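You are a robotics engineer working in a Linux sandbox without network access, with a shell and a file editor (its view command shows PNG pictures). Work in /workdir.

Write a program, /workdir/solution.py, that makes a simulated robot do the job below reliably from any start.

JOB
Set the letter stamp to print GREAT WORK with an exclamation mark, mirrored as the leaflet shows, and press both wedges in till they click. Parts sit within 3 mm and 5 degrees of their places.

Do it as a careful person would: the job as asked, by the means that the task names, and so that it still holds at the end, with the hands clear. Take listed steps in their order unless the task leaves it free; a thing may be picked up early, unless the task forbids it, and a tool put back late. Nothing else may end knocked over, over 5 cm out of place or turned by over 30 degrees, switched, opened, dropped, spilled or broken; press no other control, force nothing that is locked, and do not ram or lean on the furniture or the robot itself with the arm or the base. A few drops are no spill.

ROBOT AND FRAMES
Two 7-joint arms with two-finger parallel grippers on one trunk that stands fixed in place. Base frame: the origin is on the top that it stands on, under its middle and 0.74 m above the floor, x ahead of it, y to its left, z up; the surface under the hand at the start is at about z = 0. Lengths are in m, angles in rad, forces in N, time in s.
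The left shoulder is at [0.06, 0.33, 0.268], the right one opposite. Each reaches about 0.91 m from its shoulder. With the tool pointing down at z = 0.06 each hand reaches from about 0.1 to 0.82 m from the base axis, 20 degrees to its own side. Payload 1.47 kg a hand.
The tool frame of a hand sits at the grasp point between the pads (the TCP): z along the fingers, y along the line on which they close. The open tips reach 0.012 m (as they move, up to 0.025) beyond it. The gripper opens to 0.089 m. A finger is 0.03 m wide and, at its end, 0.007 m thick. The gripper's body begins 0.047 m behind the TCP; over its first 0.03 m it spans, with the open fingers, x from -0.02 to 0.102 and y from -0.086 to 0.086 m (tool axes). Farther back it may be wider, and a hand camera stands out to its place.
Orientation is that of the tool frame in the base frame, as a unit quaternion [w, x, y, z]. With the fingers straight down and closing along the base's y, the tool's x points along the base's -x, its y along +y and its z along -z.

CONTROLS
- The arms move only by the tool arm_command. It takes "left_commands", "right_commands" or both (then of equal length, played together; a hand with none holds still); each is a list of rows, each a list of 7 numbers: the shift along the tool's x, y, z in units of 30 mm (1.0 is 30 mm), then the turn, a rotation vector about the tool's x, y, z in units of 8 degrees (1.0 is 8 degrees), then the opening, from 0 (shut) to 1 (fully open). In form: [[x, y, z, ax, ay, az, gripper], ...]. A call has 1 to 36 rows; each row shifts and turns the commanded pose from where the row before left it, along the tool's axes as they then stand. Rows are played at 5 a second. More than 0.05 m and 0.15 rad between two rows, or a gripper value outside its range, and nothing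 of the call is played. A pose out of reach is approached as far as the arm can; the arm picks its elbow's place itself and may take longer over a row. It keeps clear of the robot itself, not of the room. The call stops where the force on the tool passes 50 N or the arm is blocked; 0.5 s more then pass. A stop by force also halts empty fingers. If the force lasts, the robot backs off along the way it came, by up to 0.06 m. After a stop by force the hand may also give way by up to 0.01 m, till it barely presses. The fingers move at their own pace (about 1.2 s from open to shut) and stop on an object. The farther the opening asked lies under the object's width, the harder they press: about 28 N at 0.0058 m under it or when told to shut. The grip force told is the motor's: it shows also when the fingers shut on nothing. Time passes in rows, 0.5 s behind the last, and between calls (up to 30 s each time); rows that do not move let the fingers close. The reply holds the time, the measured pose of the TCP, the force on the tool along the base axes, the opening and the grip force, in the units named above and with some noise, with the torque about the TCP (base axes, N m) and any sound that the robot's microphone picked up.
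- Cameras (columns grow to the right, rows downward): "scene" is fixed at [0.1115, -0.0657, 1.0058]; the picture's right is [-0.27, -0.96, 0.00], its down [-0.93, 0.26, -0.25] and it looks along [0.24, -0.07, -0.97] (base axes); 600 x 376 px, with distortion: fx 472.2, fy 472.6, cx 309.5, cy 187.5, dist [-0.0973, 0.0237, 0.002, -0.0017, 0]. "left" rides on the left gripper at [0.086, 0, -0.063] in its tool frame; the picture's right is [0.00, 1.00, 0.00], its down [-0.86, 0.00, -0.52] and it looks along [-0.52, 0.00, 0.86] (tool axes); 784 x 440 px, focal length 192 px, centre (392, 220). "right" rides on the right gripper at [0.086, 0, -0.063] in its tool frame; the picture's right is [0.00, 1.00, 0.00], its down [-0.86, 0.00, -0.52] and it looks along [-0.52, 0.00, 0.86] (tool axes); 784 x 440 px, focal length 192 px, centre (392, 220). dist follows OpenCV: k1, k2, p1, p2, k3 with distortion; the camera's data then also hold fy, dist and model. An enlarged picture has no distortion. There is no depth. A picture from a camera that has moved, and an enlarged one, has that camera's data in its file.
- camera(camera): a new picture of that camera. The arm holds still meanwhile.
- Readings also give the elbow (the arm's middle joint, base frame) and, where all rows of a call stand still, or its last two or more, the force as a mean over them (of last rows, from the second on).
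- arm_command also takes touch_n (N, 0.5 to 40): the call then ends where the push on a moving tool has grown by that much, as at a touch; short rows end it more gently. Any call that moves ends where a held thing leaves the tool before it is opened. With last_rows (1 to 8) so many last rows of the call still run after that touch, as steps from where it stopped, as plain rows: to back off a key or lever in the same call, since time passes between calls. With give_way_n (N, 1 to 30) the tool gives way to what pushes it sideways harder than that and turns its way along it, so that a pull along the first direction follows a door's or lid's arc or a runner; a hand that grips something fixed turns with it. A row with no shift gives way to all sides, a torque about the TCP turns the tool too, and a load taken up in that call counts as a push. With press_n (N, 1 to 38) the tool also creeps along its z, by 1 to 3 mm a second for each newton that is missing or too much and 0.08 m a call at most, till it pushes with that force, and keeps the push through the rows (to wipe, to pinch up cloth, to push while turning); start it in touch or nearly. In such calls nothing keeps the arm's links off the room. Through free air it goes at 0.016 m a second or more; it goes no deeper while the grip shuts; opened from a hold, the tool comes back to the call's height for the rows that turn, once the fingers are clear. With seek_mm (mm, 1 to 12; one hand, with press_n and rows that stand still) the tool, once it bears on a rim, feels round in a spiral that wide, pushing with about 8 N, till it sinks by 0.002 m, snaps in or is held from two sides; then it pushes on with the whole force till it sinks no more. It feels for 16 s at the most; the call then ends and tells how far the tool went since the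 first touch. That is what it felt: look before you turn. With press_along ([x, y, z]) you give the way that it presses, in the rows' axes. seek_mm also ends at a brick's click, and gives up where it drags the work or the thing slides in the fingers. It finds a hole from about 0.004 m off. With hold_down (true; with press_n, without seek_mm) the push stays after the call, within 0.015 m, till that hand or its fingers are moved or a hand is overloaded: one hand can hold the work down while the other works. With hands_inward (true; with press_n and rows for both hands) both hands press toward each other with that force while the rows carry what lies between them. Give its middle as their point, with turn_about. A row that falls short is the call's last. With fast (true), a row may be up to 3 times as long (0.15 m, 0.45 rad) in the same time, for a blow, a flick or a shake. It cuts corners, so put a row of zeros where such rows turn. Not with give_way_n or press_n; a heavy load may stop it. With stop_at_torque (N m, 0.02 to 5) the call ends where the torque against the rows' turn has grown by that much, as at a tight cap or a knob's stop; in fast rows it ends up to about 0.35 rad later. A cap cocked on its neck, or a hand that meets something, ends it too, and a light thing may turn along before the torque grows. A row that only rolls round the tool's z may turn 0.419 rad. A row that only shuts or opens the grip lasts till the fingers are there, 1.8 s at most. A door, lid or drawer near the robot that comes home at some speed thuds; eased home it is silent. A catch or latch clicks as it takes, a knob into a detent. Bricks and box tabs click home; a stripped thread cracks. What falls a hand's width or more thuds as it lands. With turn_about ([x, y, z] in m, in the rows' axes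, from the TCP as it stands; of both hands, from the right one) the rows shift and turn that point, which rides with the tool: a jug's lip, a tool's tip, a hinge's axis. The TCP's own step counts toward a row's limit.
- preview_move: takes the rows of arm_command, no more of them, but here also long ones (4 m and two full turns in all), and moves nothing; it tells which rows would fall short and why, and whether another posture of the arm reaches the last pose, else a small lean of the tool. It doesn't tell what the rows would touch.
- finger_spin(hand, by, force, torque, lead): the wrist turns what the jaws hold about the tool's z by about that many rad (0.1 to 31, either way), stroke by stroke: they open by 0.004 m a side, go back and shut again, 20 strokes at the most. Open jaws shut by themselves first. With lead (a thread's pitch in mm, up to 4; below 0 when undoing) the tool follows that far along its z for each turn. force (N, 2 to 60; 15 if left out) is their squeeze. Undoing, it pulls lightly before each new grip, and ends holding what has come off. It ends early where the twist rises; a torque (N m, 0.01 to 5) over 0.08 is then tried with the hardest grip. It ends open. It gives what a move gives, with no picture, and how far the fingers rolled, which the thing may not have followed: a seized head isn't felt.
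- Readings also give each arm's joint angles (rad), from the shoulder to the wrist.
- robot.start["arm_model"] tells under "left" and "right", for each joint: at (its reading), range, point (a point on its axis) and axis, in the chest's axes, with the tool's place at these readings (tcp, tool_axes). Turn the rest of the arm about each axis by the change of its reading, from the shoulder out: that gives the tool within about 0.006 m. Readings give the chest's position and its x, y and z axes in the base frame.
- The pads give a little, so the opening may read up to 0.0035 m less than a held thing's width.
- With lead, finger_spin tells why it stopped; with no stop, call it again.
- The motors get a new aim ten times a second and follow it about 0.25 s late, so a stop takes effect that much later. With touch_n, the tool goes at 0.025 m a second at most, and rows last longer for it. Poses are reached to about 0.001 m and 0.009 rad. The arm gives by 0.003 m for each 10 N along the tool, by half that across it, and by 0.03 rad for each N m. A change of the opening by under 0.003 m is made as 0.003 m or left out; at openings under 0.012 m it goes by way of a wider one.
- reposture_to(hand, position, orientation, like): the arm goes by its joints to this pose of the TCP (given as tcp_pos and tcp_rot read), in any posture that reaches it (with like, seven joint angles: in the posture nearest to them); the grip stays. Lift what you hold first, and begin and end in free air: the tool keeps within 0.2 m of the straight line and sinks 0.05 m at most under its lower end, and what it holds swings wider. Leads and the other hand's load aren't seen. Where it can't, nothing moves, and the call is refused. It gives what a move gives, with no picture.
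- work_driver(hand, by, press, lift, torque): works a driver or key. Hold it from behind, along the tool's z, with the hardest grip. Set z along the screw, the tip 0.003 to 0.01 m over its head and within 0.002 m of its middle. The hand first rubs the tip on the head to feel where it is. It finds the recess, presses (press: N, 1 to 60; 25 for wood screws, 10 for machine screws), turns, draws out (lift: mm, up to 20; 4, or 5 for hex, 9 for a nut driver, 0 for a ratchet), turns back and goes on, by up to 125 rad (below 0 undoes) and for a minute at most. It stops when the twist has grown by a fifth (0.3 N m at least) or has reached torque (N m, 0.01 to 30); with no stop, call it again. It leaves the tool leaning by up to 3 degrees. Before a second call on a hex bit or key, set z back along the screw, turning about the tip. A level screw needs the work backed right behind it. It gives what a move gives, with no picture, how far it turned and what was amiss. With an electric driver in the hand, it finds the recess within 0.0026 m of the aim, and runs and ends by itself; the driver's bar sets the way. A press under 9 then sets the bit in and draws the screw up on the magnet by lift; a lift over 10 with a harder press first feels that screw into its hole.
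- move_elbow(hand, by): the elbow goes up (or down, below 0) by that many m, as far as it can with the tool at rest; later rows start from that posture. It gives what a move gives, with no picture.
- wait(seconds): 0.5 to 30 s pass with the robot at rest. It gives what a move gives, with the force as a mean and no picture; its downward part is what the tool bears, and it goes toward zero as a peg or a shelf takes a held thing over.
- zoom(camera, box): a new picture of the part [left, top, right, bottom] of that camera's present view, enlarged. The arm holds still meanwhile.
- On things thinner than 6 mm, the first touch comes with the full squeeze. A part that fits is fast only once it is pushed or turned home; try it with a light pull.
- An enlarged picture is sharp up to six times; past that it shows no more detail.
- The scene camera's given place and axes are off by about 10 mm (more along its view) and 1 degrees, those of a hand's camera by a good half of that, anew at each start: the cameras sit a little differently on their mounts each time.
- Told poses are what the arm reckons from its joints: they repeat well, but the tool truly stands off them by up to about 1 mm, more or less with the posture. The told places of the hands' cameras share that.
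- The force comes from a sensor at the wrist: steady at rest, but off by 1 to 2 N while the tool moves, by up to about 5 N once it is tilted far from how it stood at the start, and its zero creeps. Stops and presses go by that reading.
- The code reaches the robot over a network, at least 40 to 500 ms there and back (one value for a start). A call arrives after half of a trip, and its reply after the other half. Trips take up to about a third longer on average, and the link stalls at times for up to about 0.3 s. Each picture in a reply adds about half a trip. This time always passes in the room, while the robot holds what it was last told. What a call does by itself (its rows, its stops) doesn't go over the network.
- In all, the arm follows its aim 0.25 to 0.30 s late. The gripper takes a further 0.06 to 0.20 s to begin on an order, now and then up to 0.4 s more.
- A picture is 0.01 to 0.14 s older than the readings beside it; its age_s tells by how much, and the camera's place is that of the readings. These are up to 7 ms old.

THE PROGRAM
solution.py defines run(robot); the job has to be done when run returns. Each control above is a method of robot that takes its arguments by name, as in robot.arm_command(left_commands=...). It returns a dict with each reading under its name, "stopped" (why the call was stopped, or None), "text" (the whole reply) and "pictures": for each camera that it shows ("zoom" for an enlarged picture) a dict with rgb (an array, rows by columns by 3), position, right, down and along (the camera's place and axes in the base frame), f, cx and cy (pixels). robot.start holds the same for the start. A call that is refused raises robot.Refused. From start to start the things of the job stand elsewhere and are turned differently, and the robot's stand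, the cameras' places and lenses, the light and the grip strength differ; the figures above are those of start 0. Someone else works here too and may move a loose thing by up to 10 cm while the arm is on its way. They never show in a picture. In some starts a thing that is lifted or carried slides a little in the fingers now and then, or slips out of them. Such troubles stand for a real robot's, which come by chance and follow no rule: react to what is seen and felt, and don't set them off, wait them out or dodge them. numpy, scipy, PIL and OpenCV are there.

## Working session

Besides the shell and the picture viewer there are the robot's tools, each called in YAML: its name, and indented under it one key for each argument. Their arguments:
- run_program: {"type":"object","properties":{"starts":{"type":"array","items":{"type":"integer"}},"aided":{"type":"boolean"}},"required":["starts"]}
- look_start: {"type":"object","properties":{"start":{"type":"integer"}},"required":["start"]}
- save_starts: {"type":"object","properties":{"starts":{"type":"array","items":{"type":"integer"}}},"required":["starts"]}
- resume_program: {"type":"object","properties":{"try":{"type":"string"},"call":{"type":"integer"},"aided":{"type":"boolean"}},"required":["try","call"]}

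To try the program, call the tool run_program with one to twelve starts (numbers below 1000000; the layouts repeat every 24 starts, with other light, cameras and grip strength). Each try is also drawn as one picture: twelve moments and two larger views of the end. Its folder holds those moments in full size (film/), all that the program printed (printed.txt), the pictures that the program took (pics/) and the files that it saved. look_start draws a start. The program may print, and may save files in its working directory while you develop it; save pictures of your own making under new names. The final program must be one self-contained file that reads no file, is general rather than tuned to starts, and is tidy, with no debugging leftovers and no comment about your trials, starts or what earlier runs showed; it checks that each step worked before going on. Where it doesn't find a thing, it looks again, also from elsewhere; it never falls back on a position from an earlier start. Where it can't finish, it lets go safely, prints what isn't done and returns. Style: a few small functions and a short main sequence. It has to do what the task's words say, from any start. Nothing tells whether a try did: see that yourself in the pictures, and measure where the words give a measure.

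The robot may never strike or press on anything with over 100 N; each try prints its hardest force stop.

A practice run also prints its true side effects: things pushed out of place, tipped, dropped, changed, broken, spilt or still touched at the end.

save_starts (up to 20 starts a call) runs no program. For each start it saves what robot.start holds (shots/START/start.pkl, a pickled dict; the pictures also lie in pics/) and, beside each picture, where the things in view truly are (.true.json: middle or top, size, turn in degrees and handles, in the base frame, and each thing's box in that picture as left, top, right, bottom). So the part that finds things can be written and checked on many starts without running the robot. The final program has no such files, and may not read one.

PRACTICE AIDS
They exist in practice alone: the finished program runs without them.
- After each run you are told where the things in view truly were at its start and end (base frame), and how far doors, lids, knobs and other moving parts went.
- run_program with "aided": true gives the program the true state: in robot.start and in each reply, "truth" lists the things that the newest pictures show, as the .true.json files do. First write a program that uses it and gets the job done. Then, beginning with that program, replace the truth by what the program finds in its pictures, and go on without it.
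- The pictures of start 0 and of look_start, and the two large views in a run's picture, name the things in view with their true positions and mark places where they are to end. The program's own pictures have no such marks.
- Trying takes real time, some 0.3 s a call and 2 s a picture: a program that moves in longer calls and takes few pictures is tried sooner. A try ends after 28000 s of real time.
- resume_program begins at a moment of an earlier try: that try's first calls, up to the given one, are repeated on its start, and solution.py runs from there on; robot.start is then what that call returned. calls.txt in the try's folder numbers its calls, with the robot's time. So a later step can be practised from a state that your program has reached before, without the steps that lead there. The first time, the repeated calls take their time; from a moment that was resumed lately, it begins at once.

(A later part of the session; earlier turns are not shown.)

```bash
cd /workdir && cat src/d_vision.py src/e_parts.py
```

```text
# ------------------------------------------------------------------------------------------ seeing

def told_pose(picture):
    axes = Rotation.from_matrix(np.transpose([picture['right'], picture['down'], picture['along']]))
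    return compose(axes, 1000 * np.array(picture['position']))


class View:
    """A picture of the hand's camera, with the camera's pose and the hand in front of it."""

    def __init__(self, picture, mount, lens, opening):
        self.told = told_pose(picture)
        self.camera, self.tool = self.told @ mount, self.told @ inv(lens)
        self.focal, self.centre = picture['f'], np.array([picture['cx'], picture['cy']]) - 0.5
        self.image = cv2.GaussianBlur(picture['rgb'].astype(np.float32), (0, 0), 0.8)
        self.hand = [(self.tool @ pose(*ball[:3]), ball[3], 0) for ball in hand_balls(opening)[:-5]]

    def project(self, points, camera=None):
        camera = self.camera if camera is None else camera
        local = (points - place_of(camera)) @ camera[:3, :3]
        return self.centre + self.focal * local[..., :2] / np.maximum(local[..., 2:], 5)

    def on_level(self, pixel, z):
        """The point at height z that shows at this pixel."""
        ray = self.camera[:3, :3] @ [*(pixel - self.centre) / self.focal, 1]
        return place_of(self.camera) + ray * (z - self.camera[2, 3]) / min(ray[2], -1e-3)

    def scale(self, point):
        """Pixels per mm at this point."""
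        return self.focal / max((point - place_of(self.camera)) @ self.camera[:3, 2], 5)

    def clear_of(self, boxes):
        """A picture that is 1 where neither the hand nor one of the boxes shows."""
        mask = np.ones(self.image.shape[:2], np.float32)
        for where, half, padding in [*self.hand, *boxes]:
            corners = self.project(apply(where, CUBE * (half + padding)))
            cv2.fillConvexPoly(mask, cv2.convexHull(corners.astype(np.int32)), 0)
        return mask


class Eye:
    """The right hand's camera.  lens is its told pose on the tool, mount the way that it truly sits off that."""

    def __init__(self, arm):
        picture = arm.robot.start['pictures']['right']
        self.arm, self.lens, self.mount, self.lenses = arm, inv(arm.tool) @ told_pose(picture), np.eye(4), []
        self.focal, self.size = picture['f'], np.array(picture['rgb'].shape[1::-1])

    def facing(self, target, yaw, pitch, distance):
        """The stop from which the camera looks at the target."""
        camera = tool_pose([0, 0, 0, yaw, pitch]) @ self.lens
        return stop_of(tool_pose([*target - distance * camera[:3, 2] - place_of(camera), yaw, pitch]))

    def enlarge(self, pixel, zoom):
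        half = self.size / 2 / zoom
        pixel = np.clip(pixel, half + 0.01, self.size - half - 0.01)
        picture = self.arm.robot.zoom(camera='right', box=[*pixel - half, *pixel + half])['pictures']['zoom']
        self.lenses.append(inv(self.arm.tool) @ told_pose(picture))
        lenses = np.array(self.lenses)
        self.lens = compose(Rotation.from_matrix(lenses[:, :3, :3]).mean(), np.median(place_of(lenses), 0))
        return View(picture, self.mount, self.lens, self.arm.width)

    def look(self, target, zoom):
        local = apply(inv(self.arm.tool @ self.lens @ self.mount), [target])[0]
        return self.enlarge(self.size / 2 + self.focal * local[:2] / max(local[2], 5), zoom)

    def overlook(self):
        """A wide picture of what lies in front of the fingers."""
        return self.enlarge(self.size * (0.5, 0.335), 5 / 3)


def sample(image, pixels, border=cv2.BORDER_CONSTANT):
    return cv2.remap(image, pixels.astype(np.float32), None, cv2.INTER_LINEAR, borderMode=border)


def find_oblong(views, kind, area, hidden, slack, lift=0):
    """Search an area for the four top edges of the frame or the bar; slack allows for unsure views."""
    length, width, height = SIZES[kind]
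    cell, middle = 2, np.array([330, -180])
    grid = np.stack(np.meshgrid(*[np.arange(-560, 560, cell)] * 2), -1)
    level = np.dstack([grid + middle, np.full(grid.shape[:2], height + lift)])
    flats = []
    for view in views:
        pixels = view.project(level)
        grey = np.maximum(sample(view.image, pixels).mean(2), (kind == 'bar') * np.median(view.image) / 2)
        shade = cv2.GaussianBlur(np.log(grey + 15), (0, 0), 0.6)
        seen = cv2.erode(sample(view.clear_of(hidden), pixels) * inside(level, area), np.ones((7, 7))) > 0.99
        flats.append(np.dstack([*np.clip(np.gradient(shade), -0.12, 0.12)[::-1] * seen, seen]).astype(np.float32))
    best = (-1, None)
    for yaw in np.arange(-180, 0, 2.0):
        turn = pose(yaw=yaw)[:2, :2]
        pixels = (grid @ turn.T + 560) / cell
        sums = np.zeros((4,) + grid.shape[:2], np.float32)
        for flat in flats:
            turned = sample(flat, pixels)
            for axis, span in enumerate([(1, int(width / cell) | 1), (int(length / cell) | 1, 1)]):
                slope = np.abs(cv2.blur(turned[..., :2] @ turn[:, axis].astype(np.float32), span))
                sums[axis] += cv2.dilate(slope, np.ones((slack, slack)))
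                sums[axis + 2] += cv2.blur(turned[..., 2], span)
        ends, flanks = sums[:2] / (sums[2:] + 0.5)
        along, across = round(length / 2 / cell), round(width / 2 / cell)
        flanks = np.roll(flanks, across, 0) * np.roll(flanks, -across, 0)
        beyond = np.maximum(np.roll(flanks, 2 * along, 1), np.roll(flanks, -2 * along, 1))
        score = np.maximum(flanks - beyond, 0) * np.sqrt(np.roll(ends, along, 1) * np.roll(ends, -along, 1))
        peak = np.unravel_index(score.argmax(), score.shape)
        if score[peak] > best[0]:
            best = score[peak], resting(kind, *turn @ grid[peak] + middle, pose(yaw=yaw))
    return best[1].moved(pose(z=lift)), best[0] ** (1 / 3)


def find_leaflet(views, near):
    """The pose of the leaflet's foot, from the pattern of its drawings."""
    spots = np.stack(np.meshgrid(np.arange(-195, 200, 13), np.arange(10, 260, 13), [0]), -1).reshape(-1, 3)
    pattern = sum(dark * np.clip(np.min((45, 27) - np.abs(spots[:, :2] - (u, v)), 1) / 10, 0, 1)
                  for u, v, dark in DRAWINGS)
    for step, turn, steps in ((12, 5, 12), (4, 2, 4), (1.5, 0.5, 4)):
        x, y, yaw = np.meshgrid(*[np.arange(-steps, steps + 1)] * 2, np.arange(-5, 6))
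        poses = near @ pose(step * x.ravel(), step * y.ravel(), 0, turn * yaw.ravel())
        points, scores, weights = apply(poses @ SHEET, spots).astype(np.float32), 0, 0
        for view in views:
            shade = np.log(view.image.mean(2) + 15)
            shade = cv2.GaussianBlur(shade, (0, 0), 25) - cv2.GaussianBlur(shade, (0, 0), 2.5)
            shade, seen = np.moveaxis(sample(np.dstack([shade, view.clear_of([])]), view.project(points)), -1, 0)
            count = seen.sum(1, keepdims=True) + 1
            a, b = (seen * (v - (seen * v).sum(1, keepdims=True) / count) for v in (shade, pattern))
            scores += count[:, 0] * (a * b).sum(1) / np.sqrt((a * a).sum(1) * (b * b).sum(1) + 1e-3)
            weights += count[:, 0]
        near = poses[np.argmax(scores / (weights + 100))]
    return near


def edge_points(thing, view, outline_only=False):
    """Points on those edges of a thing that face the camera, and the edges' directions, in its own axes."""
    eye = apply(inv(thing.pose), [place_of(view.camera)])[0]
    points, directions, spacing = [], [], {'frame': 2.5, 'bar': 5}.get(thing.kind, 1.2)
    for start, end, *faces in edges_of(thing.kind, thing.upright):
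        length = np.linalg.norm(end - start)
        if sum(face @ (eye - start) > 0 for face in faces) in ((1,) if outline_only else (1, 2)):
            count = max(round(length / spacing), 14 if thing.kind == 'bar' else 1)
            points += [start + (end - start) * (k + 1) / (count + 1) for k in range(count)]
            directions += [(end - start) / length] * count
    return np.array(points), np.array(directions)


def match_edges(thing, view, mask, reach):
    """Look across the thing's edges, up to reach mm, for the edges in the picture."""
    points, directions = edge_points(thing, view, outline_only=reach > 3)
    pixels = view.project(apply(thing.pose, points))
    along = view.project(apply(thing.pose, points + directions)) - pixels
    along /= np.linalg.norm(along, axis=1, keepdims=True) + 1e-9
    across, span = along[:, ::-1] * (1, -1), max(round(reach * view.scale(thing.place)), 2)
    offsets = np.arange(-span - 2, span + 3)
    lines = pixels[:, None] + offsets[:, None] * across[:, None]
    strip = np.mean([sample(view.image, lines + k * along[:, None]) for k in (-2, 0, 2)], 0)
    slopes = np.linalg.norm(strip[:, 2:] - strip[:, :-2], axis=2)
    best = (slopes * np.exp(-0.5 * (offsets[1:-1] / span) ** 2))[:, 1:-1].argmax(1) + 1
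    before, peak, after = (slopes[np.arange(len(best)), best + k] for k in (-1, 0, 1))
    shift = offsets[best + 1] + np.clip(0.5 * (after - before) / np.maximum(2 * peak - before - after, 1e-6), -1, 1)
    seen = sample(mask, lines).min(1) > 0.99
    found = (peak >= np.maximum(before, after)) & (peak > 3.5)
    return points[seen], (pixels + shift[:, None] * across)[seen], across[seen], found[seen]


def fit(thing, views, spread, hidden=(), reaches=(2.5, 1.2, 0.7), axes=np.eye(4)):
    """Move the thing till its edges lie on those in the pictures; gives the share that then do.

    spread tells how far it may move: along and about the axes, as (x, y, z, yaw, pitch, roll).
    With twelve numbers, the camera's place on the hand is found with it.
    """
    spread = np.r_[spread, np.zeros(6)][:12]
    free, pivot = np.flatnonzero(spread), compose(Rotation.from_matrix(axes[:3, :3]), thing.place)
    local, cameras = inv(pivot) @ thing.pose, [view.camera for view in views]
    masks, change = [view.clear_of(hidden) for view in views], np.zeros(12)

    def misses(change):
        where, mount = pivot @ pose(*change[:6]) @ local, pose(*change[6:])
        return np.concatenate([((view.project(apply(where, points), camera @ mount) - pixels) * across).sum(1)
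                               / view.scale(thing.place)
                               for view, camera, (points, pixels, across, _) in zip(views, cameras, matches)])

    for reach in reaches:
        matches = [match_edges(thing, view, mask, reach) for view, mask in zip(views, masks)]
        found = np.concatenate([match[3] for match in matches])
        for _ in range(5):
            miss = misses(change)
            slopes = np.stack([misses(change + 0.01 * np.eye(12)[k]) - miss for k in free], 1) / 0.01
            weighted = slopes.T * found / reach ** 2 / (1 + (miss / (0.1 + reach / 6)) ** 2)
            change[free] -= np.linalg.solve(weighted @ slopes + np.diag(spread[free] ** -2.0),
                                            weighted @ miss + change[free] / spread[free] ** 2)
        thing.pose = pivot @ pose(*change[:6]) @ local
        for view, camera in zip(views, cameras):
            view.camera = camera @ pose(*change[6:])
    good = found & (np.abs(misses(change)) < 0.35)
    if thing.kind == 'bar':       # one of its flanks alone is any straight edge: both have to fit
        eyes = apply(inv(thing.pose), [place_of(view.camera) for view in views])
        left = np.concatenate([np.cross(match[0], eye)[:, 0] > 0 for match, eye in zip(matches, eyes)])
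        return np.sqrt(np.prod([good[side].sum() / (side.sum() + 5) for side in (left, ~left)]))
    return good.sum() / (len(good) + 10)


# ------------------------------------------------------------------------------- telling the parts
# How far a fit may move a part, as x, y, z, yaw, pitch, roll.

ON_TABLE = (3, 3, 0, 6, 0, 0)
IN_HAND = (1.5, 0.4, 1, 0.7, 2, 0.5)
IN_FRAME = (2, 1, 0.7, 3, 2, 2)
ANYHOW = (5, 5, 5, 4, 4, 10)


def hues(view):
    """How much redder and how much bluer than the table the pixels are."""
    logs = np.log(cv2.GaussianBlur(view.image, (0, 0), 0.7) + 12)
    tint, green = logs - logs[..., 1:2], logs[..., 1]
    return np.moveaxis(tint - np.median(tint[green > np.percentile(green, 40)], 0), -1, 0)[::2]


def tints(view):
    """How red, wooden and inky the pixels are."""
    red, blue = hues(view)
    wedge = np.clip((red - 0.3 * np.abs(blue) - 0.16) / 0.1, 0, 1)
    wood, ink = np.clip((red - blue - 0.08) / 0.16, 0, 1), np.clip((blue + red - 0.12) / 0.25, 0, 1)
    return np.dstack([wedge, wood * (1 - wedge), ink * (1 - wedge)])


def coloured_spots(view, hidden):
    """The places where something small and coloured shows, the plainest first."""
    colour = tints(view).sum(2) * view.clear_of(hidden)
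    blobs = cv2.GaussianBlur(colour, (0, 0), 4.5) - cv2.GaussianBlur(colour, (0, 0), 13)
    peaks = np.argwhere((blobs > 0.08) & (blobs == cv2.dilate(blobs, np.ones((21, 21)))))
    return [view.on_level(peak[::-1], 15) for peak in sorted(peaks, key=lambda peak: -blobs[tuple(peak)])]


def painted(thing, view, corner, shrink, size):
    """The tints that a part would give in a shrunken square of the picture."""
    def pixels(points):
        return np.round(16 * (view.project(points) - corner) / shrink).astype(np.int32)

    picture = np.zeros((size, size, 3), np.uint8)
    colour = (255, 0, 0) if thing.kind == 'wedge' else (0, 255, 0)
    cv2.fillConvexPoly(picture, cv2.convexHull(pixels(thing.corners())), colour, shift=4)
    if thing.kind in GLYPHS and (place_of(view.camera) - thing.place) @ thing.pose[:3, 2] > thing.size[2] / 2:
        for level in thing.size[2] / 2 + np.array([0, RELIEF]):
            outlines = [pixels(apply(thing.pose, np.insert(line, 2, level, 1))) for line in GLYPHS[thing.kind]]
            cv2.fillPoly(picture, outlines, (0, 0, 255), shift=4)
    return picture.astype(np.float32) / 255


class Patch:
    """The tints of a picture within reach of a place, against which parts are tried."""
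    CELL, SIZE, WEIGHTS = 0.75, 72, np.float32([1, 0.7, 1.3])

    def __init__(self, view, near, reach):
        self.view, self.near, self.margin = view, near, round(reach / self.CELL)
        self.shrink = self.CELL * view.scale(near)
        self.corner = view.project(near) - self.shrink * self.SIZE / 2
        cells = np.stack(np.meshgrid(*[np.arange(-self.margin, self.SIZE + self.margin)] * 2), -1)
        colours = tints(view) * view.clear_of([])[..., None]
        self.seen = cv2.GaussianBlur(sample(colours, self.corner + self.shrink * cells), (0, 0), 0.7) * self.WEIGHTS

    def match(self, thing):
        """How well the part explains the tints, from 0 to 1, and the part shifted to where it does so best."""
        picture = painted(thing, self.view, self.corner, self.shrink, self.SIZE)
        picture = cv2.GaussianBlur(picture, (0, 0), 0.7) * self.WEIGHTS
        norm = np.linalg.norm(picture) + 1e-6
        _, score, _, (u, v) = cv2.minMaxLoc(cv2.matchTemplate(self.seen, picture, cv2.TM_CCORR) / norm)
        around = self.seen[v:v + self.SIZE, u:u + self.SIZE][cv2.dilate(picture.sum(2), np.ones((11, 11))) > 0]
        pixel = self.view.project(thing.place) + self.shrink * (np.array([u, v]) - self.margin)
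        shift = self.view.on_level(pixel, thing.place[2]) - thing.place
        return score / max(np.linalg.norm(around), norm / 3), thing.moved(pose(*shift))

    def likely(self, kinds, rests):
        """The parts that explain the tints best."""
        found = [max((self.match(resting(kind, *self.near[:2], pose(yaw=yaw) @ rest))
                      for yaw in range(quarter, quarter + 90, 9)), key=itemgetter(0))
                 for kind, rest, quarter in product(kinds, rests, range(0, 360, 90))]
        return [thing for score, thing in sorted(found, key=itemgetter(0))[-6:] if score > 0.85]


def recognise(views, near, kinds, rests, expected=None):
    """The part that lies on the table near a place, or None; where it is a close thing, the expected one."""
    patches = [Patch(view, near, 18) for view in views]
    trials = [(0, thing) for patch in patches for thing in patch.likely(kinds, rests)]
    trials += [(0.015, patches[0].match(expected)[1])] if expected else []
    rated = [(0, None)]
    for bonus, thing in trials:
        support = fit(thing, views, ON_TABLE)
        score = np.mean([patch.match(thing)[0] for patch in patches])
        rated += [(score + support / 4 + bonus, thing)] * int(score > 0.75 and score + support / 2 > 1.08)
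    return max(rated, key=itemgetter(0))[1]


def best_fit(thing, starts, views, spread, *options, doubts=0):
    """Fit the thing from each of several poses; gives the best result and its support, less the doubt in its start."""
    things = [Thing(thing.kind, start) for start in starts]
    supports = np.array([fit(trial, views, spread, *options) for trial in things]) - doubts
    return things[np.argmax(supports)], max(supports)


def along_bar(bar, view, spread, axes=np.eye(4)):
    """Fit the bar from several places along its length, as the edges of an end are easily taken for each other.

    A place far along it is believed only if it fits much better than the near ones.
    """
    shifted, _ = best_fit(bar, bar.pose @ pose(np.arange(-102, 103, 6)), [view], spread, (), (3, 2, 1.2, 0.7), axes)
    near, far = (best_fit(bar, start.pose @ pose(np.arange(-3, 4)), [view], spread, (), (1.2, 0.8, 0.6), axes)
                 for start in (bar, shifted))
    return far if far[1] > near[1] + 0.18 else near


def stray_middle(views, near, area, known):
    """The middle of a coloured thing near a place that the known boxes do not account for, or None."""
    span = np.arange(-110, 110, 2)
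    grid = np.stack(np.meshgrid(span + near[0], span + near[1], np.arange(1, 72, 2)), -1)
    rows, states = grid.reshape(len(span), -1, 3), []
    for view in views:
        red, blue = hues(view)
        state = np.where((red > 0.09) | (red + blue > 0.25), 1, -1).astype(np.float32) * view.clear_of(known)
        states.append(sample(state, view.project(rows)).reshape(grid.shape[:3]))
    votes = np.sum(np.greater(states, 0.5), 0) * np.all(np.greater(states, -0.5), 0) * inside(grid, area)
    lumps, _ = ndimage.label(votes >= 2)
    sizes = np.bincount(lumps.ravel(), votes.ravel())[1:]
    sizes[sizes > 40000] = 0
    if sizes.max(initial=0) < 400:
        return None
    lump = lumps == sizes.argmax() + 1
    return np.average(grid[lump], 0, votes[lump] ** 2)


def fallen_block(views, near, kinds, area, known):
    """A block or wedge that has fallen near a place, or None.  A stray is taken to be of the first kind."""
    middle = stray_middle(views, near, area, known)
    if middle is None:
        return None
    part = middle[2] < 24 and recognise(views, middle, kinds, UPRIGHT + TOPPLED)
    return part or Stray(kinds[0], resting(kinds[0], *middle[:2], pose()).pose, middle[2] + 8)


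def bar_poses(view, area, hidden):
    """The poses that a bar in this picture can have, with its ends at all heights at which they may rest."""
    length, _, height = SIZES['bar']
    bar, _ = find_oblong([view], 'bar', area, hidden, 3, FLOOR)
    ends = view.project(apply(bar.pose, [(x * length / 2, 0, height / 2) for x in (-1, 1)]))
    for lifts in product(range(0, 50, FLOOR), repeat=2):
        first, second = (view.on_level(end, lift + height) for end, lift in zip(ends, lifts))
        x, y, z = second - first
        if sum(lifts) <= 5 * FLOOR:
            top = pose(*(first + second) / 2, *np.degrees([np.arctan2(y, x), -np.arctan2(z, np.hypot(x, y))]))
            yield top @ pose(z=-height / 2)


def fallen_bar(views, area, hidden, frame):
    """The bar, lying on the table or leaning on the frame or a block.  None if it isn't seen."""
    walls = frame.boxes(FRAME_BODY[1:], 1)        # these look much like the bar
    starts = [start for view in views for more in ([], walls) for start in bar_poses(view, area, hidden + more)]
    bar, _ = best_fit(Thing('bar', starts[0]), starts, views, ANYHOW, hidden, (6, 4, 2.5, 1.5))
    for shifts, rolls in ((range(-24, 25, 6), (0, 45, 90)), ((0, -3, 3), (0, 30, -30, 90))):
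        starts = [bar.pose @ pose(shift, roll=roll) for shift, roll in product(shifts, rolls)]
        bar, support = best_fit(bar, starts, views, ANYHOW, hidden)
    if support < 0.35:
        return None
    top = bar.place[2] + bar.size[2] / 2
    return bar.settled() if bar.corners()[:, 2].max() < 20 else Stray('bar', bar.pose, top)
```

```bash
cd /workdir && cat src/x_debug.py src/x_slip.py src/x_resume.py mkres.py lg.sh; ls runs | tail -30; ls runs/033_start116 runs/033_start97 runs/033_start108
```

```text
# ---- development only
import pickle as _pk, time as _tm, traceback as _tb, sys as _sys
_LOG = open('log.txt', 'w'); _N = [0]; _T = [0.0]; _B = []; _SEED = [0]; _TRUTH = {}
np.set_printoptions(precision=2, suppress=True, linewidth=220)
def _log(*a):
    print(f'[{_N[0]} t{_T[0]:.0f}]', *a, file=_LOG, flush=True)
def _six(T):
    return np.r_[T[:3, 3], Rotation.from_matrix(T[:3, :3]).as_euler('ZYX', degrees=True)]
class _Spy:
    def __init__(s, r): s.r, s.start, s.Refused = r, r.start, r.Refused
    def __getattr__(s, name):
        def call(**k):
            _N[0] += 1
            try: rep = getattr(s.r, name)(**k)
            except Exception as e:
                _log('REFUSED', name, e); raise
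            if 'right_tcp_pos' in rep:
                _T[0] = rep['t']
                o = {a: b for a, b in k.items() if not a.endswith('commands') and a not in ('position', 'orientation', 'like')}
                snd = [l for l in rep['text'].split('\n') if any(w in l.lower() for w in ('click', 'sound', 'thud', 'heard', 'seek', 'felt', 'short'))]
                _log('  ', name[:4], len(k.get('right_commands', [])), o or '', stop_of(read_tool(rep)), 'w%.1f' % (1000 * rep['right_width']), 'F', np.array(rep['right_contact_force']), 'M', np.array(rep['right_moment']), rep['stopped'] or '', *snd)
            elif name == 'preview_move' and 'fall short' in rep['text']: _log('  preview', rep["text"][:600].replace('\n', ' '))
            if rep.get('truth'): _TRUTH['now'] = rep['truth']
            if 'heard' in rep['text'] and 'text' not in _TRUTH: _TRUTH['text'] = 1; _log('TEXT', repr(rep['text'][-300:]), list(rep))
            return rep
        return call
def _near_truth(thing):
    ts = [t for t in _TRUTH.get('now', []) if (t['name'] == 'letter frame') == (thing.kind == 'frame')]
    if not ts: return ''
    t = min(ts, key=lambda t: np.linalg.norm(1000 * np.array(t['centre']) - thing.place))
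    return f"TRUE {t['name']} {1000 * np.array(t['centre'])} yaw {t['yaw']} tilt {t.get('tilt')}"
def _draw(view, things, tag, hidden=()):
    im = np.clip(view.image * 200 / np.percentile(view.image, 97), 0, 255).astype(np.uint8)
    m = view.clear_of(hidden); im[m < .5] = (im[m < .5] * 0.8 + np.array([0, 0, 35])).astype(np.uint8)
    for t in things:
        for q in view.project(apply(t.pose, edge_points(t, view)[0])): cv2.circle(im, (int(round(q[0])), int(round(q[1]))), 1, (0, 255, 0), -1)
    cv2.imwrite(f'o{_N[0]:04d}_{tag}.jpg', im[:, :, ::-1], [1, 85])
def _wrap(name, after):
    f = globals()[name]
    def g(*a, **k):
        t0 = _tm.process_time(); r = f(*a, **k); after(r, _tm.process_time() - t0, *a, **k); return r
    globals()[name] = g
def _bf(r, dt, thing, starts, views, spread, hidden=(), *a, **k):
    _log('best_fit', thing.kind, len(starts), _six(r[0].pose), 'moved', _six(inv(starts[0]) @ r[0].pose), 'q%.2f' % r[1], _near_truth(r[0]))
    if _B and thing.kind == 'frame': _log('  told-aim', _six(inv(tool_pose(_B[0].arm.aim)) @ views[0].tool))
    _draw(views[0], [r[0]], 'fit' + thing.kind.replace('!', 'X'), hidden)
def _rc(r, dt, views, near, *a, **k):
    view = views[0]
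    _log('recognise', near, r and (r.kind, _six(r.pose)), _near_truth(r) if r else '')
    _draw(view, [r] if r else [], 'rec')
_wrap('best_fit', _bf); _wrap('recognise', _rc)
import warnings; warnings.simplefilter('ignore')
_wrap('plan', lambda r, dt, arm, goals, *a, **k: _log('plan', len(goals), '%.1fs' % dt, None if r is None else r[1][-1], '' if r is None else r[1][0][:2]))
_wrap('find_oblong', lambda r, dt, *a, **k: _log('oblong', r[0].kind, _six(r[0].pose), '%.3f' % r[1]))
_wrap('find_leaflet', lambda r, dt, *a, **k: _log('leaflet', _six(r)))
def _enter(name):
    f = globals()[name]
    def g(bench, *a, **k):
        _B[:] = [bench]
        _log('>>', name, *[x.kind for x in a if isinstance(x, Thing)])
        if name == 'install':
            _pk.dump(dict(mount=bench.eye.mount, frame=bench.frame.pose, leaflet=bench.leaflet, loose=[(p.kind, p.pose) for p in bench.loose], done=len(bench.seated), n=_N[0]), open(f'state{len(bench.seated):02d}.pkl', 'wb'))
            if not bench.seated: _log('mount', _six(bench.eye.mount), 'frame', _six(bench.frame.pose))
        try: return f(bench, *a, **k)
        except Trouble as e:
            _log('TROUBLE in', name, e); raise
    globals()[name] = g
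for _n in ('install', 'pick', 'fetch', 'take', 'put_down', 'set_in_frame', 'press_wedge', 'is_in_place'): _enter(_n)
def _fallen(r, dt, views, *a, **k):
    _log('FALLEN', '%.1fs' % dt, len(views), r and (type(r).__name__, r.kind, _six(r.pose), getattr(r, 'top', '')), _near_truth(r) if r else '')
    for i, v in enumerate(views): _draw(v, [r] if r else [], f'fallen{i}')
    b = _B[0]
    _pk.dump(dict(views=[dict(image=v.image.astype(np.uint8), camera=v.camera, told=v.told, tool=v.tool, focal=v.focal, centre=v.centre, hand=v.hand) for v in views], args=tuple(x for x in a if not isinstance(x, Thing)), frame=b.frame.pose, seated=len(b.seated), truth=_TRUTH.get('now')), open(f'fallen{_N[0]:04d}.pkl', 'wb'))
_wrap('fallen_block', _fallen); _wrap('fallen_bar', _fallen)
_wrap('stray_middle', lambda r, dt, views, near, *a: _log('stray_middle', near, '->', r))
_run = run
def run(robot):
    t0 = _tm.time()
    _SEED[0] = int(robot.start['pictures']['scene']['rgb'].sum()) if 'scene' in robot.start.get('pictures', {}) else 0
    try: _run(_Spy(robot))
    except Exception:
        _log(_tb.format_exc()); print(_tb.format_exc()[-600:])
    print('calls', _N[0], 't', _T[0], 'real', round(_tm.time() - t0))


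# ---- development only: let parts fall on their way
_SLIPS = Counter(); _carry = carry
def carry(bench, *stops, **options):
    n, arm = len(bench.seated), bench.arm
    rng = np.random.default_rng([_SEED[0], n, _N[0]])
    if len(stops) >= 3 and 'touch_n' not in options and _SLIPS[n] < 1 and rng.random() < (0.8 if n == 0 else 0.27):
        _SLIPS[n] += 1
        path = steps_along([arm.aim, *stops], CARRY / 5, 8)
        left = flat_distance(path, path[-1]); goal = rng.uniform(0, min(left[0], 110 if rng.random() < 0.6 else 999))
        k = max(int(np.argmax(left <= goal)), 2)
        rows = rows_through(tool_pose(path[:k + 3]), 0)
        for r in rows[max(k - 3, 0):]: r[6] = (arm.width + 12) / FULL_OPENING
        arm.aim = path[:k + 3][-1]; arm.play(rows); arm.grip(arm.width + 6); arm.grip(0)
        _log('SLIP', bench.held.kind, arm.aim, _six(inv(bench.frame.pose) @ arm.tool)[:3])
        if arm.width < THINNEST:
            bench.dropped, bench.held = bench.held.kind, None
            raise Trouble(f'(test) the {bench.dropped} was let fall')
    return _carry(bench, *stops, **options)


_START = {'arm_model': {'left': {'at': [0.44838, 0.14224, 0.24749, 1.76243, -0.03665, 1.2418, -2.43596], 'range': [[-3.05433, 3.05433], [-2.02458, 2.05949], [-3.05433, 3.05433], [-0.05236, 3.15905], [-3.05433, 3.05433], [-1.65806, 3.10669], [-3.05433, 3.05433]], 'point': [[0.06, 0.33, 0.0], [0.06, 0.33, 0.0], [0.0974, 0.312, 0.2901], [0.1373, 0.2786, 0.2829], [0.4049, 0.0544, 0.2454], [0.4049, 0.0544, 0.2454], [0.4628, 0.0051, 0.1483]], 'axis': [[0.0, 0.0, -1.0], [0.4335, 0.9012, 0.0], [-0.1277, 0.0614, -0.9899], [0.6389, 0.7685, -0.0347], [-0.7204, 0.6135, 0.3234], [0.6483, 0.7614, -0.0001], [0.0003, -0.0001, 1.0]], 'slides': [False, False, False, False, False, False, False], 'tcp':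 [0.4627, 0.0051, -0.0014], 'tool_axes': [[-1.0, -0.0004, 0.0003], [-0.0004, 1.0, 0.0001], [-0.0003, 0.0001, -1.0]]}, 'right': {'at': [-0.99239, -0.50108, 0.49707, 2.17608, 0.23527, 1.41948, 2.55778], 'range': [[-3.05433, 3.05433], [-2.02458, 2.05949], [-3.05433, 3.05433], [-0.05236, 3.15905], [-3.05433, 3.05433], [-1.65806, 3.10669], [-3.05433, 3.05433]], 'point': [[0.06, -0.33, 0.0], [0.06, -0.33, 0.0], [-0.0169, -0.2121, 0.257], [0.0261, -0.2323, 0.2792], [0.3279, -0.4104, 0.3017], [0.3279, -0.4104, 0.3017], [0.3913, -0.4522, 0.2046]], 'axis': [[0.0, 0.0, 1.0], [0.8374, 0.5466, 0.0], [-0.2626, 0.4023, 0.877], [0.5074, 0.8307, -0.2291], [0.8244, -0.5453, -0.1517], [0.5519, 0.8339, 0.0014], [-0.0001, 0.0017, -1.0]], 'slides': [False, False, False, False, False, False, False], 'tcp': [0.3913, -0.452, 0.0548], 'tool_axes': [[-1.0, 0.0009, 0.0001], [0.0009, 1.0, 0.0017], [-0.0001, 0.0017, -1.0]]}}, 'chest position': [0.0, -0.0, 0.268], 'right_tcp_pos': [0.3915, -0.4518, 0.3228], 'right_tcp_rot': [0.0, 0.0, 1.0, 0.001], 'right_width': 0.0888, 'right_joint angles': [-0.993, -0.501, 0.497, 2.176, 0.236, 1.419, 2.559], 'text': ''}
_START['pictures'] = dict(right=dict({'position': [0.3054, -0.4522, 0.3853], 'right': [0.0008, 1.0, 0.0033], 'down': [0.8557, -0.0024, 0.5175], 'along': [0.5175, 0.0024, -0.8557], 'f': 192.4, 'cx': 392.0, 'cy': 220.0, 'age_s': 0.049}, rgb=np.zeros((440, 784, 3))))
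_Bench, _install1 = Bench, install
def Bench(robot):
    now = robot.start; robot.start = _START; b = _Bench(robot); robot.start = now
    b.arm.note(now); b.arm.aim = stop_of(b.arm.tool); b.arm.opening = b.arm.width
    b.seated, b.wanted = b.wanted[:0], b.wanted[0:]
    return b
def park_left_arm(robot): pass
def install(bench, slot):
    if len(bench.seated) >= 1: raise Trouble('enough')
    _install1(bench, slot)
# usage: mkres.py START SEATED [DROPPED]  -> src/x_resume.py
import pickle, sys, numpy as np
n, seated = int(sys.argv[1]), int(sys.argv[2]); dropped = sys.argv[3] if len(sys.argv) > 3 else None
stop_after = int(sys.argv[4]) if len(sys.argv) > 4 else 13
s = pickle.load(open(f'shots/{n}/start.pkl', 'rb'))
keep = {k: s[k] for k in ('arm_model', 'chest position', 'right_tcp_pos', 'right_tcp_rot', 'right_width', 'right_joint angles')}
keep['text'] = ''; p = dict(s['pictures']['right']); shape = p.pop('rgb').shape
def plain(v): return {k: plain(x) for k, x in v.items()} if isinstance(v, dict) else np.asarray(v).tolist() if isinstance(v, (np.ndarray, list, tuple, np.generic)) else v
open('src/x_resume.py', 'w').write(f'''

_START = {plain(keep)!r}
_START['pictures'] = dict(right=dict({plain(p)!r}, rgb=np.zeros({shape})))
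_Bench, _install1 = Bench, install
def Bench(robot):
    now = robot.start; robot.start = _START; b = _Bench(robot); robot.start = now
    b.arm.note(now); b.arm.aim = stop_of(b.arm.tool); b.arm.opening = b.arm.width
    b.seated, b.wanted = b.wanted[:{seated}], b.wanted[{seated}:]
    return b
def park_left_arm(robot): pass
def install(bench, slot):
    if len(bench.seated) >= {stop_after}: raise Trouble('enough')
    _install1(bench, slot)
''')
#!/bin/bash
# usage: lg.sh run start fromcall tocall
awk -v a=$3 -v b=$4 '{n=substr($1,2)+0} n>=a && n<=b' runs/$1_start$2/log.txt | sed 's/stopped in row/STOP/; s/(right hand): //; s/the force on the tool changed by as much as was asked.*/touch/; s/  */ /g; s/\[ /[/g; s/np.float32//g; s/array//g' | cut -c1-${5:-210}
024_start96
024_start97
024_start98
024_start99
025_start107
025_start108
025_start110
025_start111
025_start112
025_start113
025_start114
025_start115
025_start116
025_start117
025_start118
025_start119
027_start108
028_start108
029_start108
030_start116
031_start116
032_start116
033_start107
033_start108
033_start111
033_start112
033_start116
033_start85
033_start97
033_start98
runs/033_start108:
calls.txt
fallen0067.pkl
fallen0092.pkl
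fallen0115.pkl
fallen0150.pkl
fallen0185.pkl
fallen0240.pkl
fallen0275.pkl
fallen0287.pkl
fallen0299.pkl
fallen0323.pkl
fallen0358.pkl
fallen0393.pkl
fallen0448.pkl
fallen0483.pkl
fallen0518.pkl
fallen0573.pkl
fallen0608.pkl
fallen0643.pkl
fallen0718.pkl
fallen0753.pkl
fallen0788.pkl
fallen0843.pkl
fallen0878.pkl
fallen0913.pkl
film
film.png
log.txt
o0026_rec.jpg
o0027_rec.jpg
o0028_rec.jpg
o0029_rec.jpg
o0030_rec.jpg
o0031_rec.jpg
o0034_rec.jpg
o0035_rec.jpg
o0036_rec.jpg
o0037_rec.jpg
o0038_rec.jpg
o0039_rec.jpg
o0047_fitbar.jpg
o0067_fallen0.jpg
o0067_fallen1.jpg
o0067_fallen2.jpg
o0067_fallen3.jpg
o0067_fitbar.jpg
o0092_fallen0.jpg
o0092_fallen1.jpg
o0092_fallen2.jpg
o0092_fitbar.jpg
o0115_fallen0.jpg
o0115_fallen1.jpg
o0115_fallen2.jpg
o0115_fallen3.jpg
o0115_fitbar.jpg
o0121_rec.jpg
o0122_rec.jpg
o0123_rec.jpg
o0124_rec.jpg
o0125_rec.jpg
o0126_rec.jpg
o0127_rec.jpg
o0128_rec.jpg
o0131_rec.jpg
o0132_rec.jpg
o0133_rec.jpg
o0134_rec.jpg
o0150_fallen0.jpg
o0150_fallen1.jpg
o0150_fallen2.jpg
o0150_fallen3.jpg
o0150_fitbar.jpg
o0156_rec.jpg
o0157_rec.jpg
o0158_rec.jpg
o0159_rec.jpg
o0162_rec.jpg
o0163_rec.jpg
o0164_rec.jpg
o0165_rec.jpg
o0166_rec.jpg
o0167_rec.jpg
o0168_rec.jpg
o0169_rec.jpg
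o0185_fallen0.jpg
o0185_fallen1.jpg
o0185_fallen2.jpg
o0185_fallen3.jpg
o0185_fitbar.jpg
o0211_rec.jpg
o0212_rec.jpg
o0213_rec.jpg
o0214_rec.jpg
o0215_rec.jpg
o0216_rec.jpg
o0219_rec.jpg
o0220_rec.jpg
o0221_rec.jpg
o0222_rec.jpg
o0223_rec.jpg
o0224_rec.jpg
o0240_fallen0.jpg
o0240_fallen1.jpg
o0240_fallen2.jpg
o0240_fallen3.jpg
o0240_fitbar.jpg
o0246_rec.jpg
o0247_rec.jpg
o0248_rec.jpg
o0249_rec.jpg
o0250_rec.jpg
o0251_rec.jpg
o0252_rec.jpg
o0253_rec.jpg
o0254_rec.jpg
o0257_rec.jpg
o0258_rec.jpg
o0259_rec.jpg
o0275_fallen0.jpg
o0275_fallen1.jpg
o0275_fallen2.jpg
o0275_fallen3.jpg
o0275_fitbar.jpg
o0287_fallen0.jpg
o0287_fallen1.jpg
o0287_fallen2.jpg
o0287_fallen3.jpg
o0287_fitbar.jpg
o0299_fallen0.jpg
o0299_fallen1.jpg
o0299_fallen2.jpg
o0299_fallen3.jpg
o0299_fitbar.jpg
o0323_fallen0.jpg
o0323_fallen1.jpg
o0323_fallen2.jpg
o0323_fallen3.jpg
o0323_fitbar.jpg
o0329_rec.jpg
o0330_rec.jpg
o0331_rec.jpg
o0332_rec.jpg
o0333_rec.jpg
o0334_rec.jpg
o0335_rec.jpg
o0336_rec.jpg
o0339_rec.jpg
o0340_rec.jpg
o0341_rec.jpg
o0342_rec.jpg
o0358_fallen0.jpg
o0358_fallen1.jpg
o0358_fallen2.jpg
o0358_fallen3.jpg
o0358_fitbar.jpg
o0364_rec.jpg
o0365_rec.jpg
o0366_rec.jpg
o0367_rec.jpg
o0370_rec.jpg
o0371_rec.jpg
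o0372_rec.jpg
o0373_rec.jpg
o0374_rec.jpg
o0375_rec.jpg
o0376_rec.jpg
o0377_rec.jpg
o0393_fallen0.jpg
o0393_fallen1.jpg
o0393_fallen2.jpg
o0393_fallen3.jpg
o0393_fitbar.jpg
o0419_rec.jpg
o0420_rec.jpg
o0421_rec.jpg
o0422_rec.jpg
o0423_rec.jpg
o0424_rec.jpg
o0427_rec.jpg
o0428_rec.jpg
o0429_rec.jpg
o0430_rec.jpg
o0431_rec.jpg
o0432_rec.jpg
o0448_fallen0.jpg
o0448_fallen1.jpg
o0448_fallen2.jpg
o0448_fallen3.jpg
o0448_fitbar.jpg
o0454_rec.jpg
o0455_rec.jpg
o0456_rec.jpg
o0457_rec.jpg
o0458_rec.jpg
o0459_rec.jpg
o0460_rec.jpg
o0461_rec.jpg
o0464_rec.jpg
o0465_rec.jpg
o0466_rec.jpg
o0467_rec.jpg
o0483_fallen0.jpg
o0483_fallen1.jpg
o0483_fallen2.jpg
o0483_fallen3.jpg
o0483_fitbar.jpg
o0489_rec.jpg
o0490_rec.jpg
o0491_rec.jpg
o0492_rec.jpg
o0495_rec.jpg
o0496_rec.jpg
o0497_rec.jpg
o0498_rec.jpg
o0499_rec.jpg
o0500_rec.jpg
o0501_rec.jpg
o0502_rec.jpg
o0518_fallen0.jpg
o0518_fallen1.jpg
o0518_fallen2.jpg
o0518_fallen3.jpg
o0518_fitbar.jpg
o0544_rec.jpg
o0545_rec.jpg
o0546_rec.jpg
o0547_rec.jpg
o0548_rec.jpg
o0549_rec.jpg
o0552_rec.jpg
o0553_rec.jpg
o0554_rec.jpg
o0555_rec.jpg
o0556_rec.jpg
o0557_rec.jpg
o0573_fallen0.jpg
o0573_fallen1.jpg
o0573_fallen2.jpg
o0573_fallen3.jpg
o0573_fitbar.jpg
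o0579_rec.jpg
o0580_rec.jpg
o0581_rec.jpg
o0582_rec.jpg
o0583_rec.jpg
o0584_rec.jpg
o0585_rec.jpg
o0586_rec.jpg
o0589_rec.jpg
o0590_rec.jpg
o0591_rec.jpg
o0592_rec.jpg
o0608_fallen0.jpg
o0608_fallen1.jpg
o0608_fallen2.jpg
o0608_fallen3.jpg
o0608_fitbar.jpg
o0614_rec.jpg
o0615_rec.jpg
o0616_rec.jpg
o0617_rec.jpg
o0620_rec.jpg
o0621_rec.jpg
o0622_rec.jpg
o0623_rec.jpg
o0624_rec.jpg
o0625_rec.jpg
o0626_rec.jpg
o0627_rec.jpg
o0643_fallen0.jpg
o0643_fallen1.jpg
o0643_fallen2.jpg
o0643_fallen3.jpg
o0643_fitbar.jpg
o0689_rec.jpg
o0690_rec.jpg
o0691_rec.jpg
o0692_rec.jpg
o0693_rec.jpg
o0694_rec.jpg
o0697_rec.jpg
o0698_rec.jpg
o0699_rec.jpg
o0700_rec.jpg
o0701_rec.jpg
o0702_rec.jpg
o0718_fallen0.jpg
o0718_fallen1.jpg
o0718_fallen2.jpg
o0718_fallen3.jpg
o0718_fitbar.jpg
o0724_rec.jpg
o0725_rec.jpg
o0726_rec.jpg
o0727_rec.jpg
o0728_rec.jpg
o0729_rec.jpg
o0730_rec.jpg
o0731_rec.jpg
o0734_rec.jpg
o0735_rec.jpg
o0736_rec.jpg
o0737_rec.jpg
o0753_fallen0.jpg
o0753_fallen1.jpg
o0753_fallen2.jpg
o0753_fallen3.jpg
o0753_fitbar.jpg
o0759_rec.jpg
o0760_rec.jpg
o0761_rec.jpg
o0762_rec.jpg
o0765_rec.jpg
o0766_rec.jpg
o0767_rec.jpg
o0768_rec.jpg
o0769_rec.jpg
o0770_rec.jpg
o0771_rec.jpg
o0772_rec.jpg
o0788_fallen0.jpg
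o0788_fallen1.jpg
o0788_fallen2.jpg
o0788_fallen3.jpg
o0788_fitbar.jpg
o0814_rec.jpg
o0815_rec.jpg
o0816_rec.jpg
o0817_rec.jpg
o0818_rec.jpg
o0819_rec.jpg
o0822_rec.jpg
o0823_rec.jpg
o0824_rec.jpg
o0825_rec.jpg
o0826_rec.jpg
o0827_rec.jpg
o0843_fallen0.jpg
o0843_fallen1.jpg
o0843_fallen2.jpg
o0843_fallen3.jpg
o0843_fitbar.jpg
o0849_rec.jpg
o0850_rec.jpg
o0851_rec.jpg
o0852_rec.jpg
o0853_rec.jpg
o0854_rec.jpg
o0855_rec.jpg
o0856_rec.jpg
o0859_rec.jpg
o0860_rec.jpg
o0861_rec.jpg
o0862_rec.jpg
o0878_fallen0.jpg
o0878_fallen1.jpg
o0878_fallen2.jpg
o0878_fallen3.jpg
o0878_fitbar.jpg
o0884_rec.jpg
o0885_rec.jpg
o0886_rec.jpg
o0887_rec.jpg
o0890_rec.jpg
o0891_rec.jpg
o0892_rec.jpg
o0893_rec.jpg
o0894_rec.jpg
o0895_rec.jpg
o0896_rec.jpg
o0897_rec.jpg
o0913_fallen0.jpg
o0913_fallen1.jpg
o0913_fallen2.jpg
o0913_fallen3.jpg
o0913_fitbar.jpg
pics
printed.txt
solution.py
state00.pkl

runs/033_start116:
calls.txt
fallen0067.pkl
fallen0092.pkl
fallen0115.pkl
fallen0150.pkl
fallen0185.pkl
fallen0241.pkl
fallen0253.pkl
fallen0288.pkl
fallen0323.pkl
fallen0379.pkl
fallen0414.pkl
fallen0449.pkl
fallen0461.pkl
fallen0516.pkl
fallen0551.pkl
fallen0586.pkl
fallen0598.pkl
fallen0654.pkl
fallen0666.pkl
fallen0678.pkl
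fallen0713.pkl
fallen0748.pkl
fallen0824.pkl
fallen0836.pkl
fallen0848.pkl
fallen0883.pkl
fallen0918.pkl
film
film.png
log.txt
o0026_rec.jpg
o0027_rec.jpg
o0028_rec.jpg
o0029_rec.jpg
o0030_rec.jpg
o0031_rec.jpg
o0032_rec.jpg
o0035_rec.jpg
o0036_rec.jpg
o0037_rec.jpg
o0038_rec.jpg
o0039_rec.jpg
o0047_fitbar.jpg
o0067_fallen0.jpg
o0067_fallen1.jpg
o0067_fallen2.jpg
o0067_fallen3.jpg
o0067_fitbar.jpg
o0092_fallen0.jpg
o0092_fallen1.jpg
o0092_fallen2.jpg
o0092_fitbar.jpg
o0115_fallen0.jpg
o0115_fallen1.jpg
o0115_fallen2.jpg
o0115_fallen3.jpg
o0115_fitbar.jpg
o0121_rec.jpg
o0122_rec.jpg
o0123_rec.jpg
o0124_rec.jpg
o0125_rec.jpg
o0126_rec.jpg
o0127_rec.jpg
o0128_rec.jpg
o0129_rec.jpg
o0130_rec.jpg
o0131_rec.jpg
o0134_rec.jpg
o0150_fallen0.jpg
o0150_fallen1.jpg
o0150_fallen2.jpg
o0150_fallen3.jpg
o0150_fitbar.jpg
o0156_rec.jpg
o0157_rec.jpg
o0158_rec.jpg
o0159_rec.jpg
o0160_rec.jpg
o0163_rec.jpg
o0164_rec.jpg
o0165_rec.jpg
o0166_rec.jpg
o0167_rec.jpg
o0168_rec.jpg
o0169_rec.jpg
o0185_fallen0.jpg
o0185_fallen1.jpg
o0185_fallen2.jpg
o0185_fallen3.jpg
o0185_fitbar.jpg
o0211_rec.jpg
o0212_rec.jpg
o0213_rec.jpg
o0214_rec.jpg
o0215_rec.jpg
o0216_rec.jpg
o0217_rec.jpg
o0220_rec.jpg
o0221_rec.jpg
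o0222_rec.jpg
o0223_rec.jpg
o0224_rec.jpg
o0225_rec.jpg
o0241_fallen0.jpg
o0241_fallen1.jpg
o0241_fallen2.jpg
o0241_fallen3.jpg
o0241_fitbar.jpg
o0253_fallen0.jpg
o0253_fallen1.jpg
o0253_fallen2.jpg
o0253_fallen3.jpg
o0253_fitbar.jpg
o0259_rec.jpg
o0260_rec.jpg
o0261_rec.jpg
o0262_rec.jpg
o0263_rec.jpg
o0264_rec.jpg
o0265_rec.jpg
o0266_rec.jpg
o0267_rec.jpg
o0268_rec.jpg
o0269_rec.jpg
o0272_rec.jpg
o0288_fallen0.jpg
o0288_fallen1.jpg
o0288_fallen2.jpg
o0288_fallen3.jpg
o0288_fitbar.jpg
o0294_rec.jpg
o0295_rec.jpg
o0296_rec.jpg
o0297_rec.jpg
o0298_rec.jpg
o0301_rec.jpg
o0302_rec.jpg
o0303_rec.jpg
o0304_rec.jpg
o0305_rec.jpg
o0306_rec.jpg
o0307_rec.jpg
o0323_fallen0.jpg
o0323_fallen1.jpg
o0323_fallen2.jpg
o0323_fallen3.jpg
o0323_fitbar.jpg
o0349_rec.jpg
o0350_rec.jpg
o0351_rec.jpg
o0352_rec.jpg
o0353_rec.jpg
o0354_rec.jpg
o0355_rec.jpg
o0358_rec.jpg
o0359_rec.jpg
o0360_rec.jpg
o0361_rec.jpg
o0362_rec.jpg
o0363_rec.jpg
o0379_fallen0.jpg
o0379_fallen1.jpg
o0379_fallen2.jpg
o0379_fallen3.jpg
o0379_fitbar.jpg
o0385_rec.jpg
o0386_rec.jpg
o0387_rec.jpg
o0388_rec.jpg
o0389_rec.jpg
o0390_rec.jpg
o0391_rec.jpg
o0392_rec.jpg
o0393_rec.jpg
o0394_rec.jpg
o0395_rec.jpg
o0398_rec.jpg
o0414_fallen0.jpg
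o0414_fallen1.jpg
o0414_fallen2.jpg
o0414_fallen3.jpg
o0414_fitbar.jpg
o0420_rec.jpg
o0421_rec.jpg
o0422_rec.jpg
o0423_rec.jpg
o0424_rec.jpg
o0427_rec.jpg
o0428_rec.jpg
o0429_rec.jpg
o0430_rec.jpg
o0431_rec.jpg
o0432_rec.jpg
o0433_rec.jpg
o0449_fallen0.jpg
o0449_fallen1.jpg
o0449_fallen2.jpg
o0449_fallen3.jpg
o0449_fitbar.jpg
o0461_fallen0.jpg
o0461_fallen1.jpg
o0461_fallen2.jpg
o0461_fallen3.jpg
o0461_fitbar.jpg
o0487_rec.jpg
o0488_rec.jpg
o0489_rec.jpg
o0490_rec.jpg
o0491_rec.jpg
o0492_rec.jpg
o0493_rec.jpg
o0496_rec.jpg
o0497_rec.jpg
o0498_rec.jpg
o0499_rec.jpg
o0500_rec.jpg
o0516_fallen0.jpg
o0516_fallen1.jpg
o0516_fallen2.jpg
o0516_fallen3.jpg
o0516_fitbar.jpg
o0522_rec.jpg
o0523_rec.jpg
o0524_rec.jpg
o0525_rec.jpg
o0526_rec.jpg
o0527_rec.jpg
o0528_rec.jpg
o0529_rec.jpg
o0530_rec.jpg
o0531_rec.jpg
o0532_rec.jpg
o0535_rec.jpg
o0551_fallen0.jpg
o0551_fallen1.jpg
o0551_fallen2.jpg
o0551_fallen3.jpg
o0551_fitbar.jpg
o0557_rec.jpg
o0558_rec.jpg
o0559_rec.jpg
o0560_rec.jpg
o0561_rec.jpg
o0564_rec.jpg
o0565_rec.jpg
o0566_rec.jpg
o0567_rec.jpg
o0568_rec.jpg
o0569_rec.jpg
o0570_rec.jpg
o0586_fallen0.jpg
o0586_fallen1.jpg
o0586_fallen2.jpg
o0586_fallen3.jpg
o0586_fitbar.jpg
o0598_fallen0.jpg
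o0598_fallen1.jpg
o0598_fallen2.jpg
o0598_fallen3.jpg
o0598_fitbar.jpg
o0624_rec.jpg
o0625_rec.jpg
o0626_rec.jpg
o0627_rec.jpg
o0628_rec.jpg
o0629_rec.jpg
o0630_rec.jpg
o0633_rec.jpg
o0634_rec.jpg
o0635_rec.jpg
o0636_rec.jpg
o0637_rec.jpg
o0638_rec.jpg
o0654_fallen0.jpg
o0654_fallen1.jpg
o0654_fallen2.jpg
o0654_fallen3.jpg
o0654_fitbar.jpg
o0666_fallen0.jpg
o0666_fallen1.jpg
o0666_fallen2.jpg
o0666_fallen3.jpg
o0666_fitbar.jpg
o0678_fallen0.jpg
o0678_fallen1.jpg
o0678_fallen2.jpg
o0678_fallen3.jpg
o0678_fitbar.jpg
o0684_rec.jpg
o0685_rec.jpg
o0686_rec.jpg
o0687_rec.jpg
o0688_rec.jpg
o0689_rec.jpg
o0690_rec.jpg
o0691_rec.jpg
o0692_rec.jpg
o0693_rec.jpg
o0694_rec.jpg
o0697_rec.jpg
o0713_fallen0.jpg
o0713_fallen1.jpg
o0713_fallen2.jpg
o0713_fallen3.jpg
o0713_fitbar.jpg
o0719_rec.jpg
o0720_rec.jpg
o0721_rec.jpg
o0722_rec.jpg
o0723_rec.jpg
o0726_rec.jpg
o0727_rec.jpg
o0728_rec.jpg
o0729_rec.jpg
o0730_rec.jpg
o0731_rec.jpg
o0732_rec.jpg
o0748_fallen0.jpg
o0748_fallen1.jpg
o0748_fallen2.jpg
o0748_fallen3.jpg
o0748_fitbar.jpg
o0794_rec.jpg
o0795_rec.jpg
o0796_rec.jpg
o0797_rec.jpg
o0798_rec.jpg
o0799_rec.jpg
o0800_rec.jpg
o0803_rec.jpg
o0804_rec.jpg
o0805_rec.jpg
o0806_rec.jpg
o0807_rec.jpg
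o0808_rec.jpg
o0824_fallen0.jpg
o0824_fallen1.jpg
o0824_fallen2.jpg
o0824_fallen3.jpg
o0824_fitbar.jpg
o0836_fallen0.jpg
o0836_fallen1.jpg
o0836_fallen2.jpg
o0836_fallen3.jpg
o0836_fitbar.jpg
o0848_fallen0.jpg
o0848_fallen1.jpg
o0848_fallen2.jpg
o0848_fallen3.jpg
o0848_fitbar.jpg
o0854_rec.jpg
o0855_rec.jpg
o0856_rec.jpg
o0857_rec.jpg
o0858_rec.jpg
o0859_rec.jpg
o0860_rec.jpg
o0861_rec.jpg
o0862_rec.jpg
o0863_rec.jpg
o0864_rec.jpg
o0867_rec.jpg
o0883_fallen0.jpg
o0883_fallen1.jpg
o0883_fallen2.jpg
o0883_fallen3.jpg
o0883_fitbar.jpg
o0889_rec.jpg
o0890_rec.jpg
o0891_rec.jpg
o0892_rec.jpg
o0893_rec.jpg
o0896_rec.jpg
o0897_rec.jpg
o0898_rec.jpg
o0899_rec.jpg
o0900_rec.jpg
o0901_rec.jpg
o0902_rec.jpg
o0918_fallen0.jpg
o0918_fallen1.jpg
o0918_fallen2.jpg
o0918_fallen3.jpg
o0918_fitbar.jpg
pics
printed.txt
solution.py
state00.pkl

runs/033_start97:
calls.txt
fallen0068.pkl
film
film.png
log.txt
o0026_rec.jpg
o0027_rec.jpg
o0028_rec.jpg
o0029_rec.jpg
o0030_rec.jpg
o0031_rec.jpg
o0032_rec.jpg
o0035_rec.jpg
o0036_rec.jpg
o0037_rec.jpg
o0038_rec.jpg
o0039_rec.jpg
o0042_rec.jpg
o0048_fitbar.jpg
o0068_fallen0.jpg
o0068_fallen1.jpg
o0068_fallen2.jpg
o0068_fallen3.jpg
o0068_fitbar.jpg
o0083_rec.jpg
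o0100_rec.jpg
o0168_rec.jpg
o0169_rec.jpg
o0170_rec.jpg
o0171_rec.jpg
o0172_rec.jpg
o0173_rec.jpg
o0174_rec.jpg
o0177_rec.jpg
o0178_rec.jpg
o0179_rec.jpg
o0180_rec.jpg
o0181_rec.jpg
o0184_rec.jpg
o0281_rec.jpg
o0282_rec.jpg
o0283_rec.jpg
o0284_rec.jpg
o0285_rec.jpg
o0286_rec.jpg
o0287_rec.jpg
o0290_rec.jpg
o0291_rec.jpg
o0292_rec.jpg
o0293_rec.jpg
o0294_rec.jpg
o0297_rec.jpg
o0394_rec.jpg
o0395_rec.jpg
o0396_rec.jpg
o0397_rec.jpg
o0398_rec.jpg
o0399_rec.jpg
o0400_rec.jpg
o0403_rec.jpg
o0404_rec.jpg
o0405_rec.jpg
o0406_rec.jpg
o0407_rec.jpg
o0410_rec.jpg
pics
printed.txt
solution.py
state00.pkl
```

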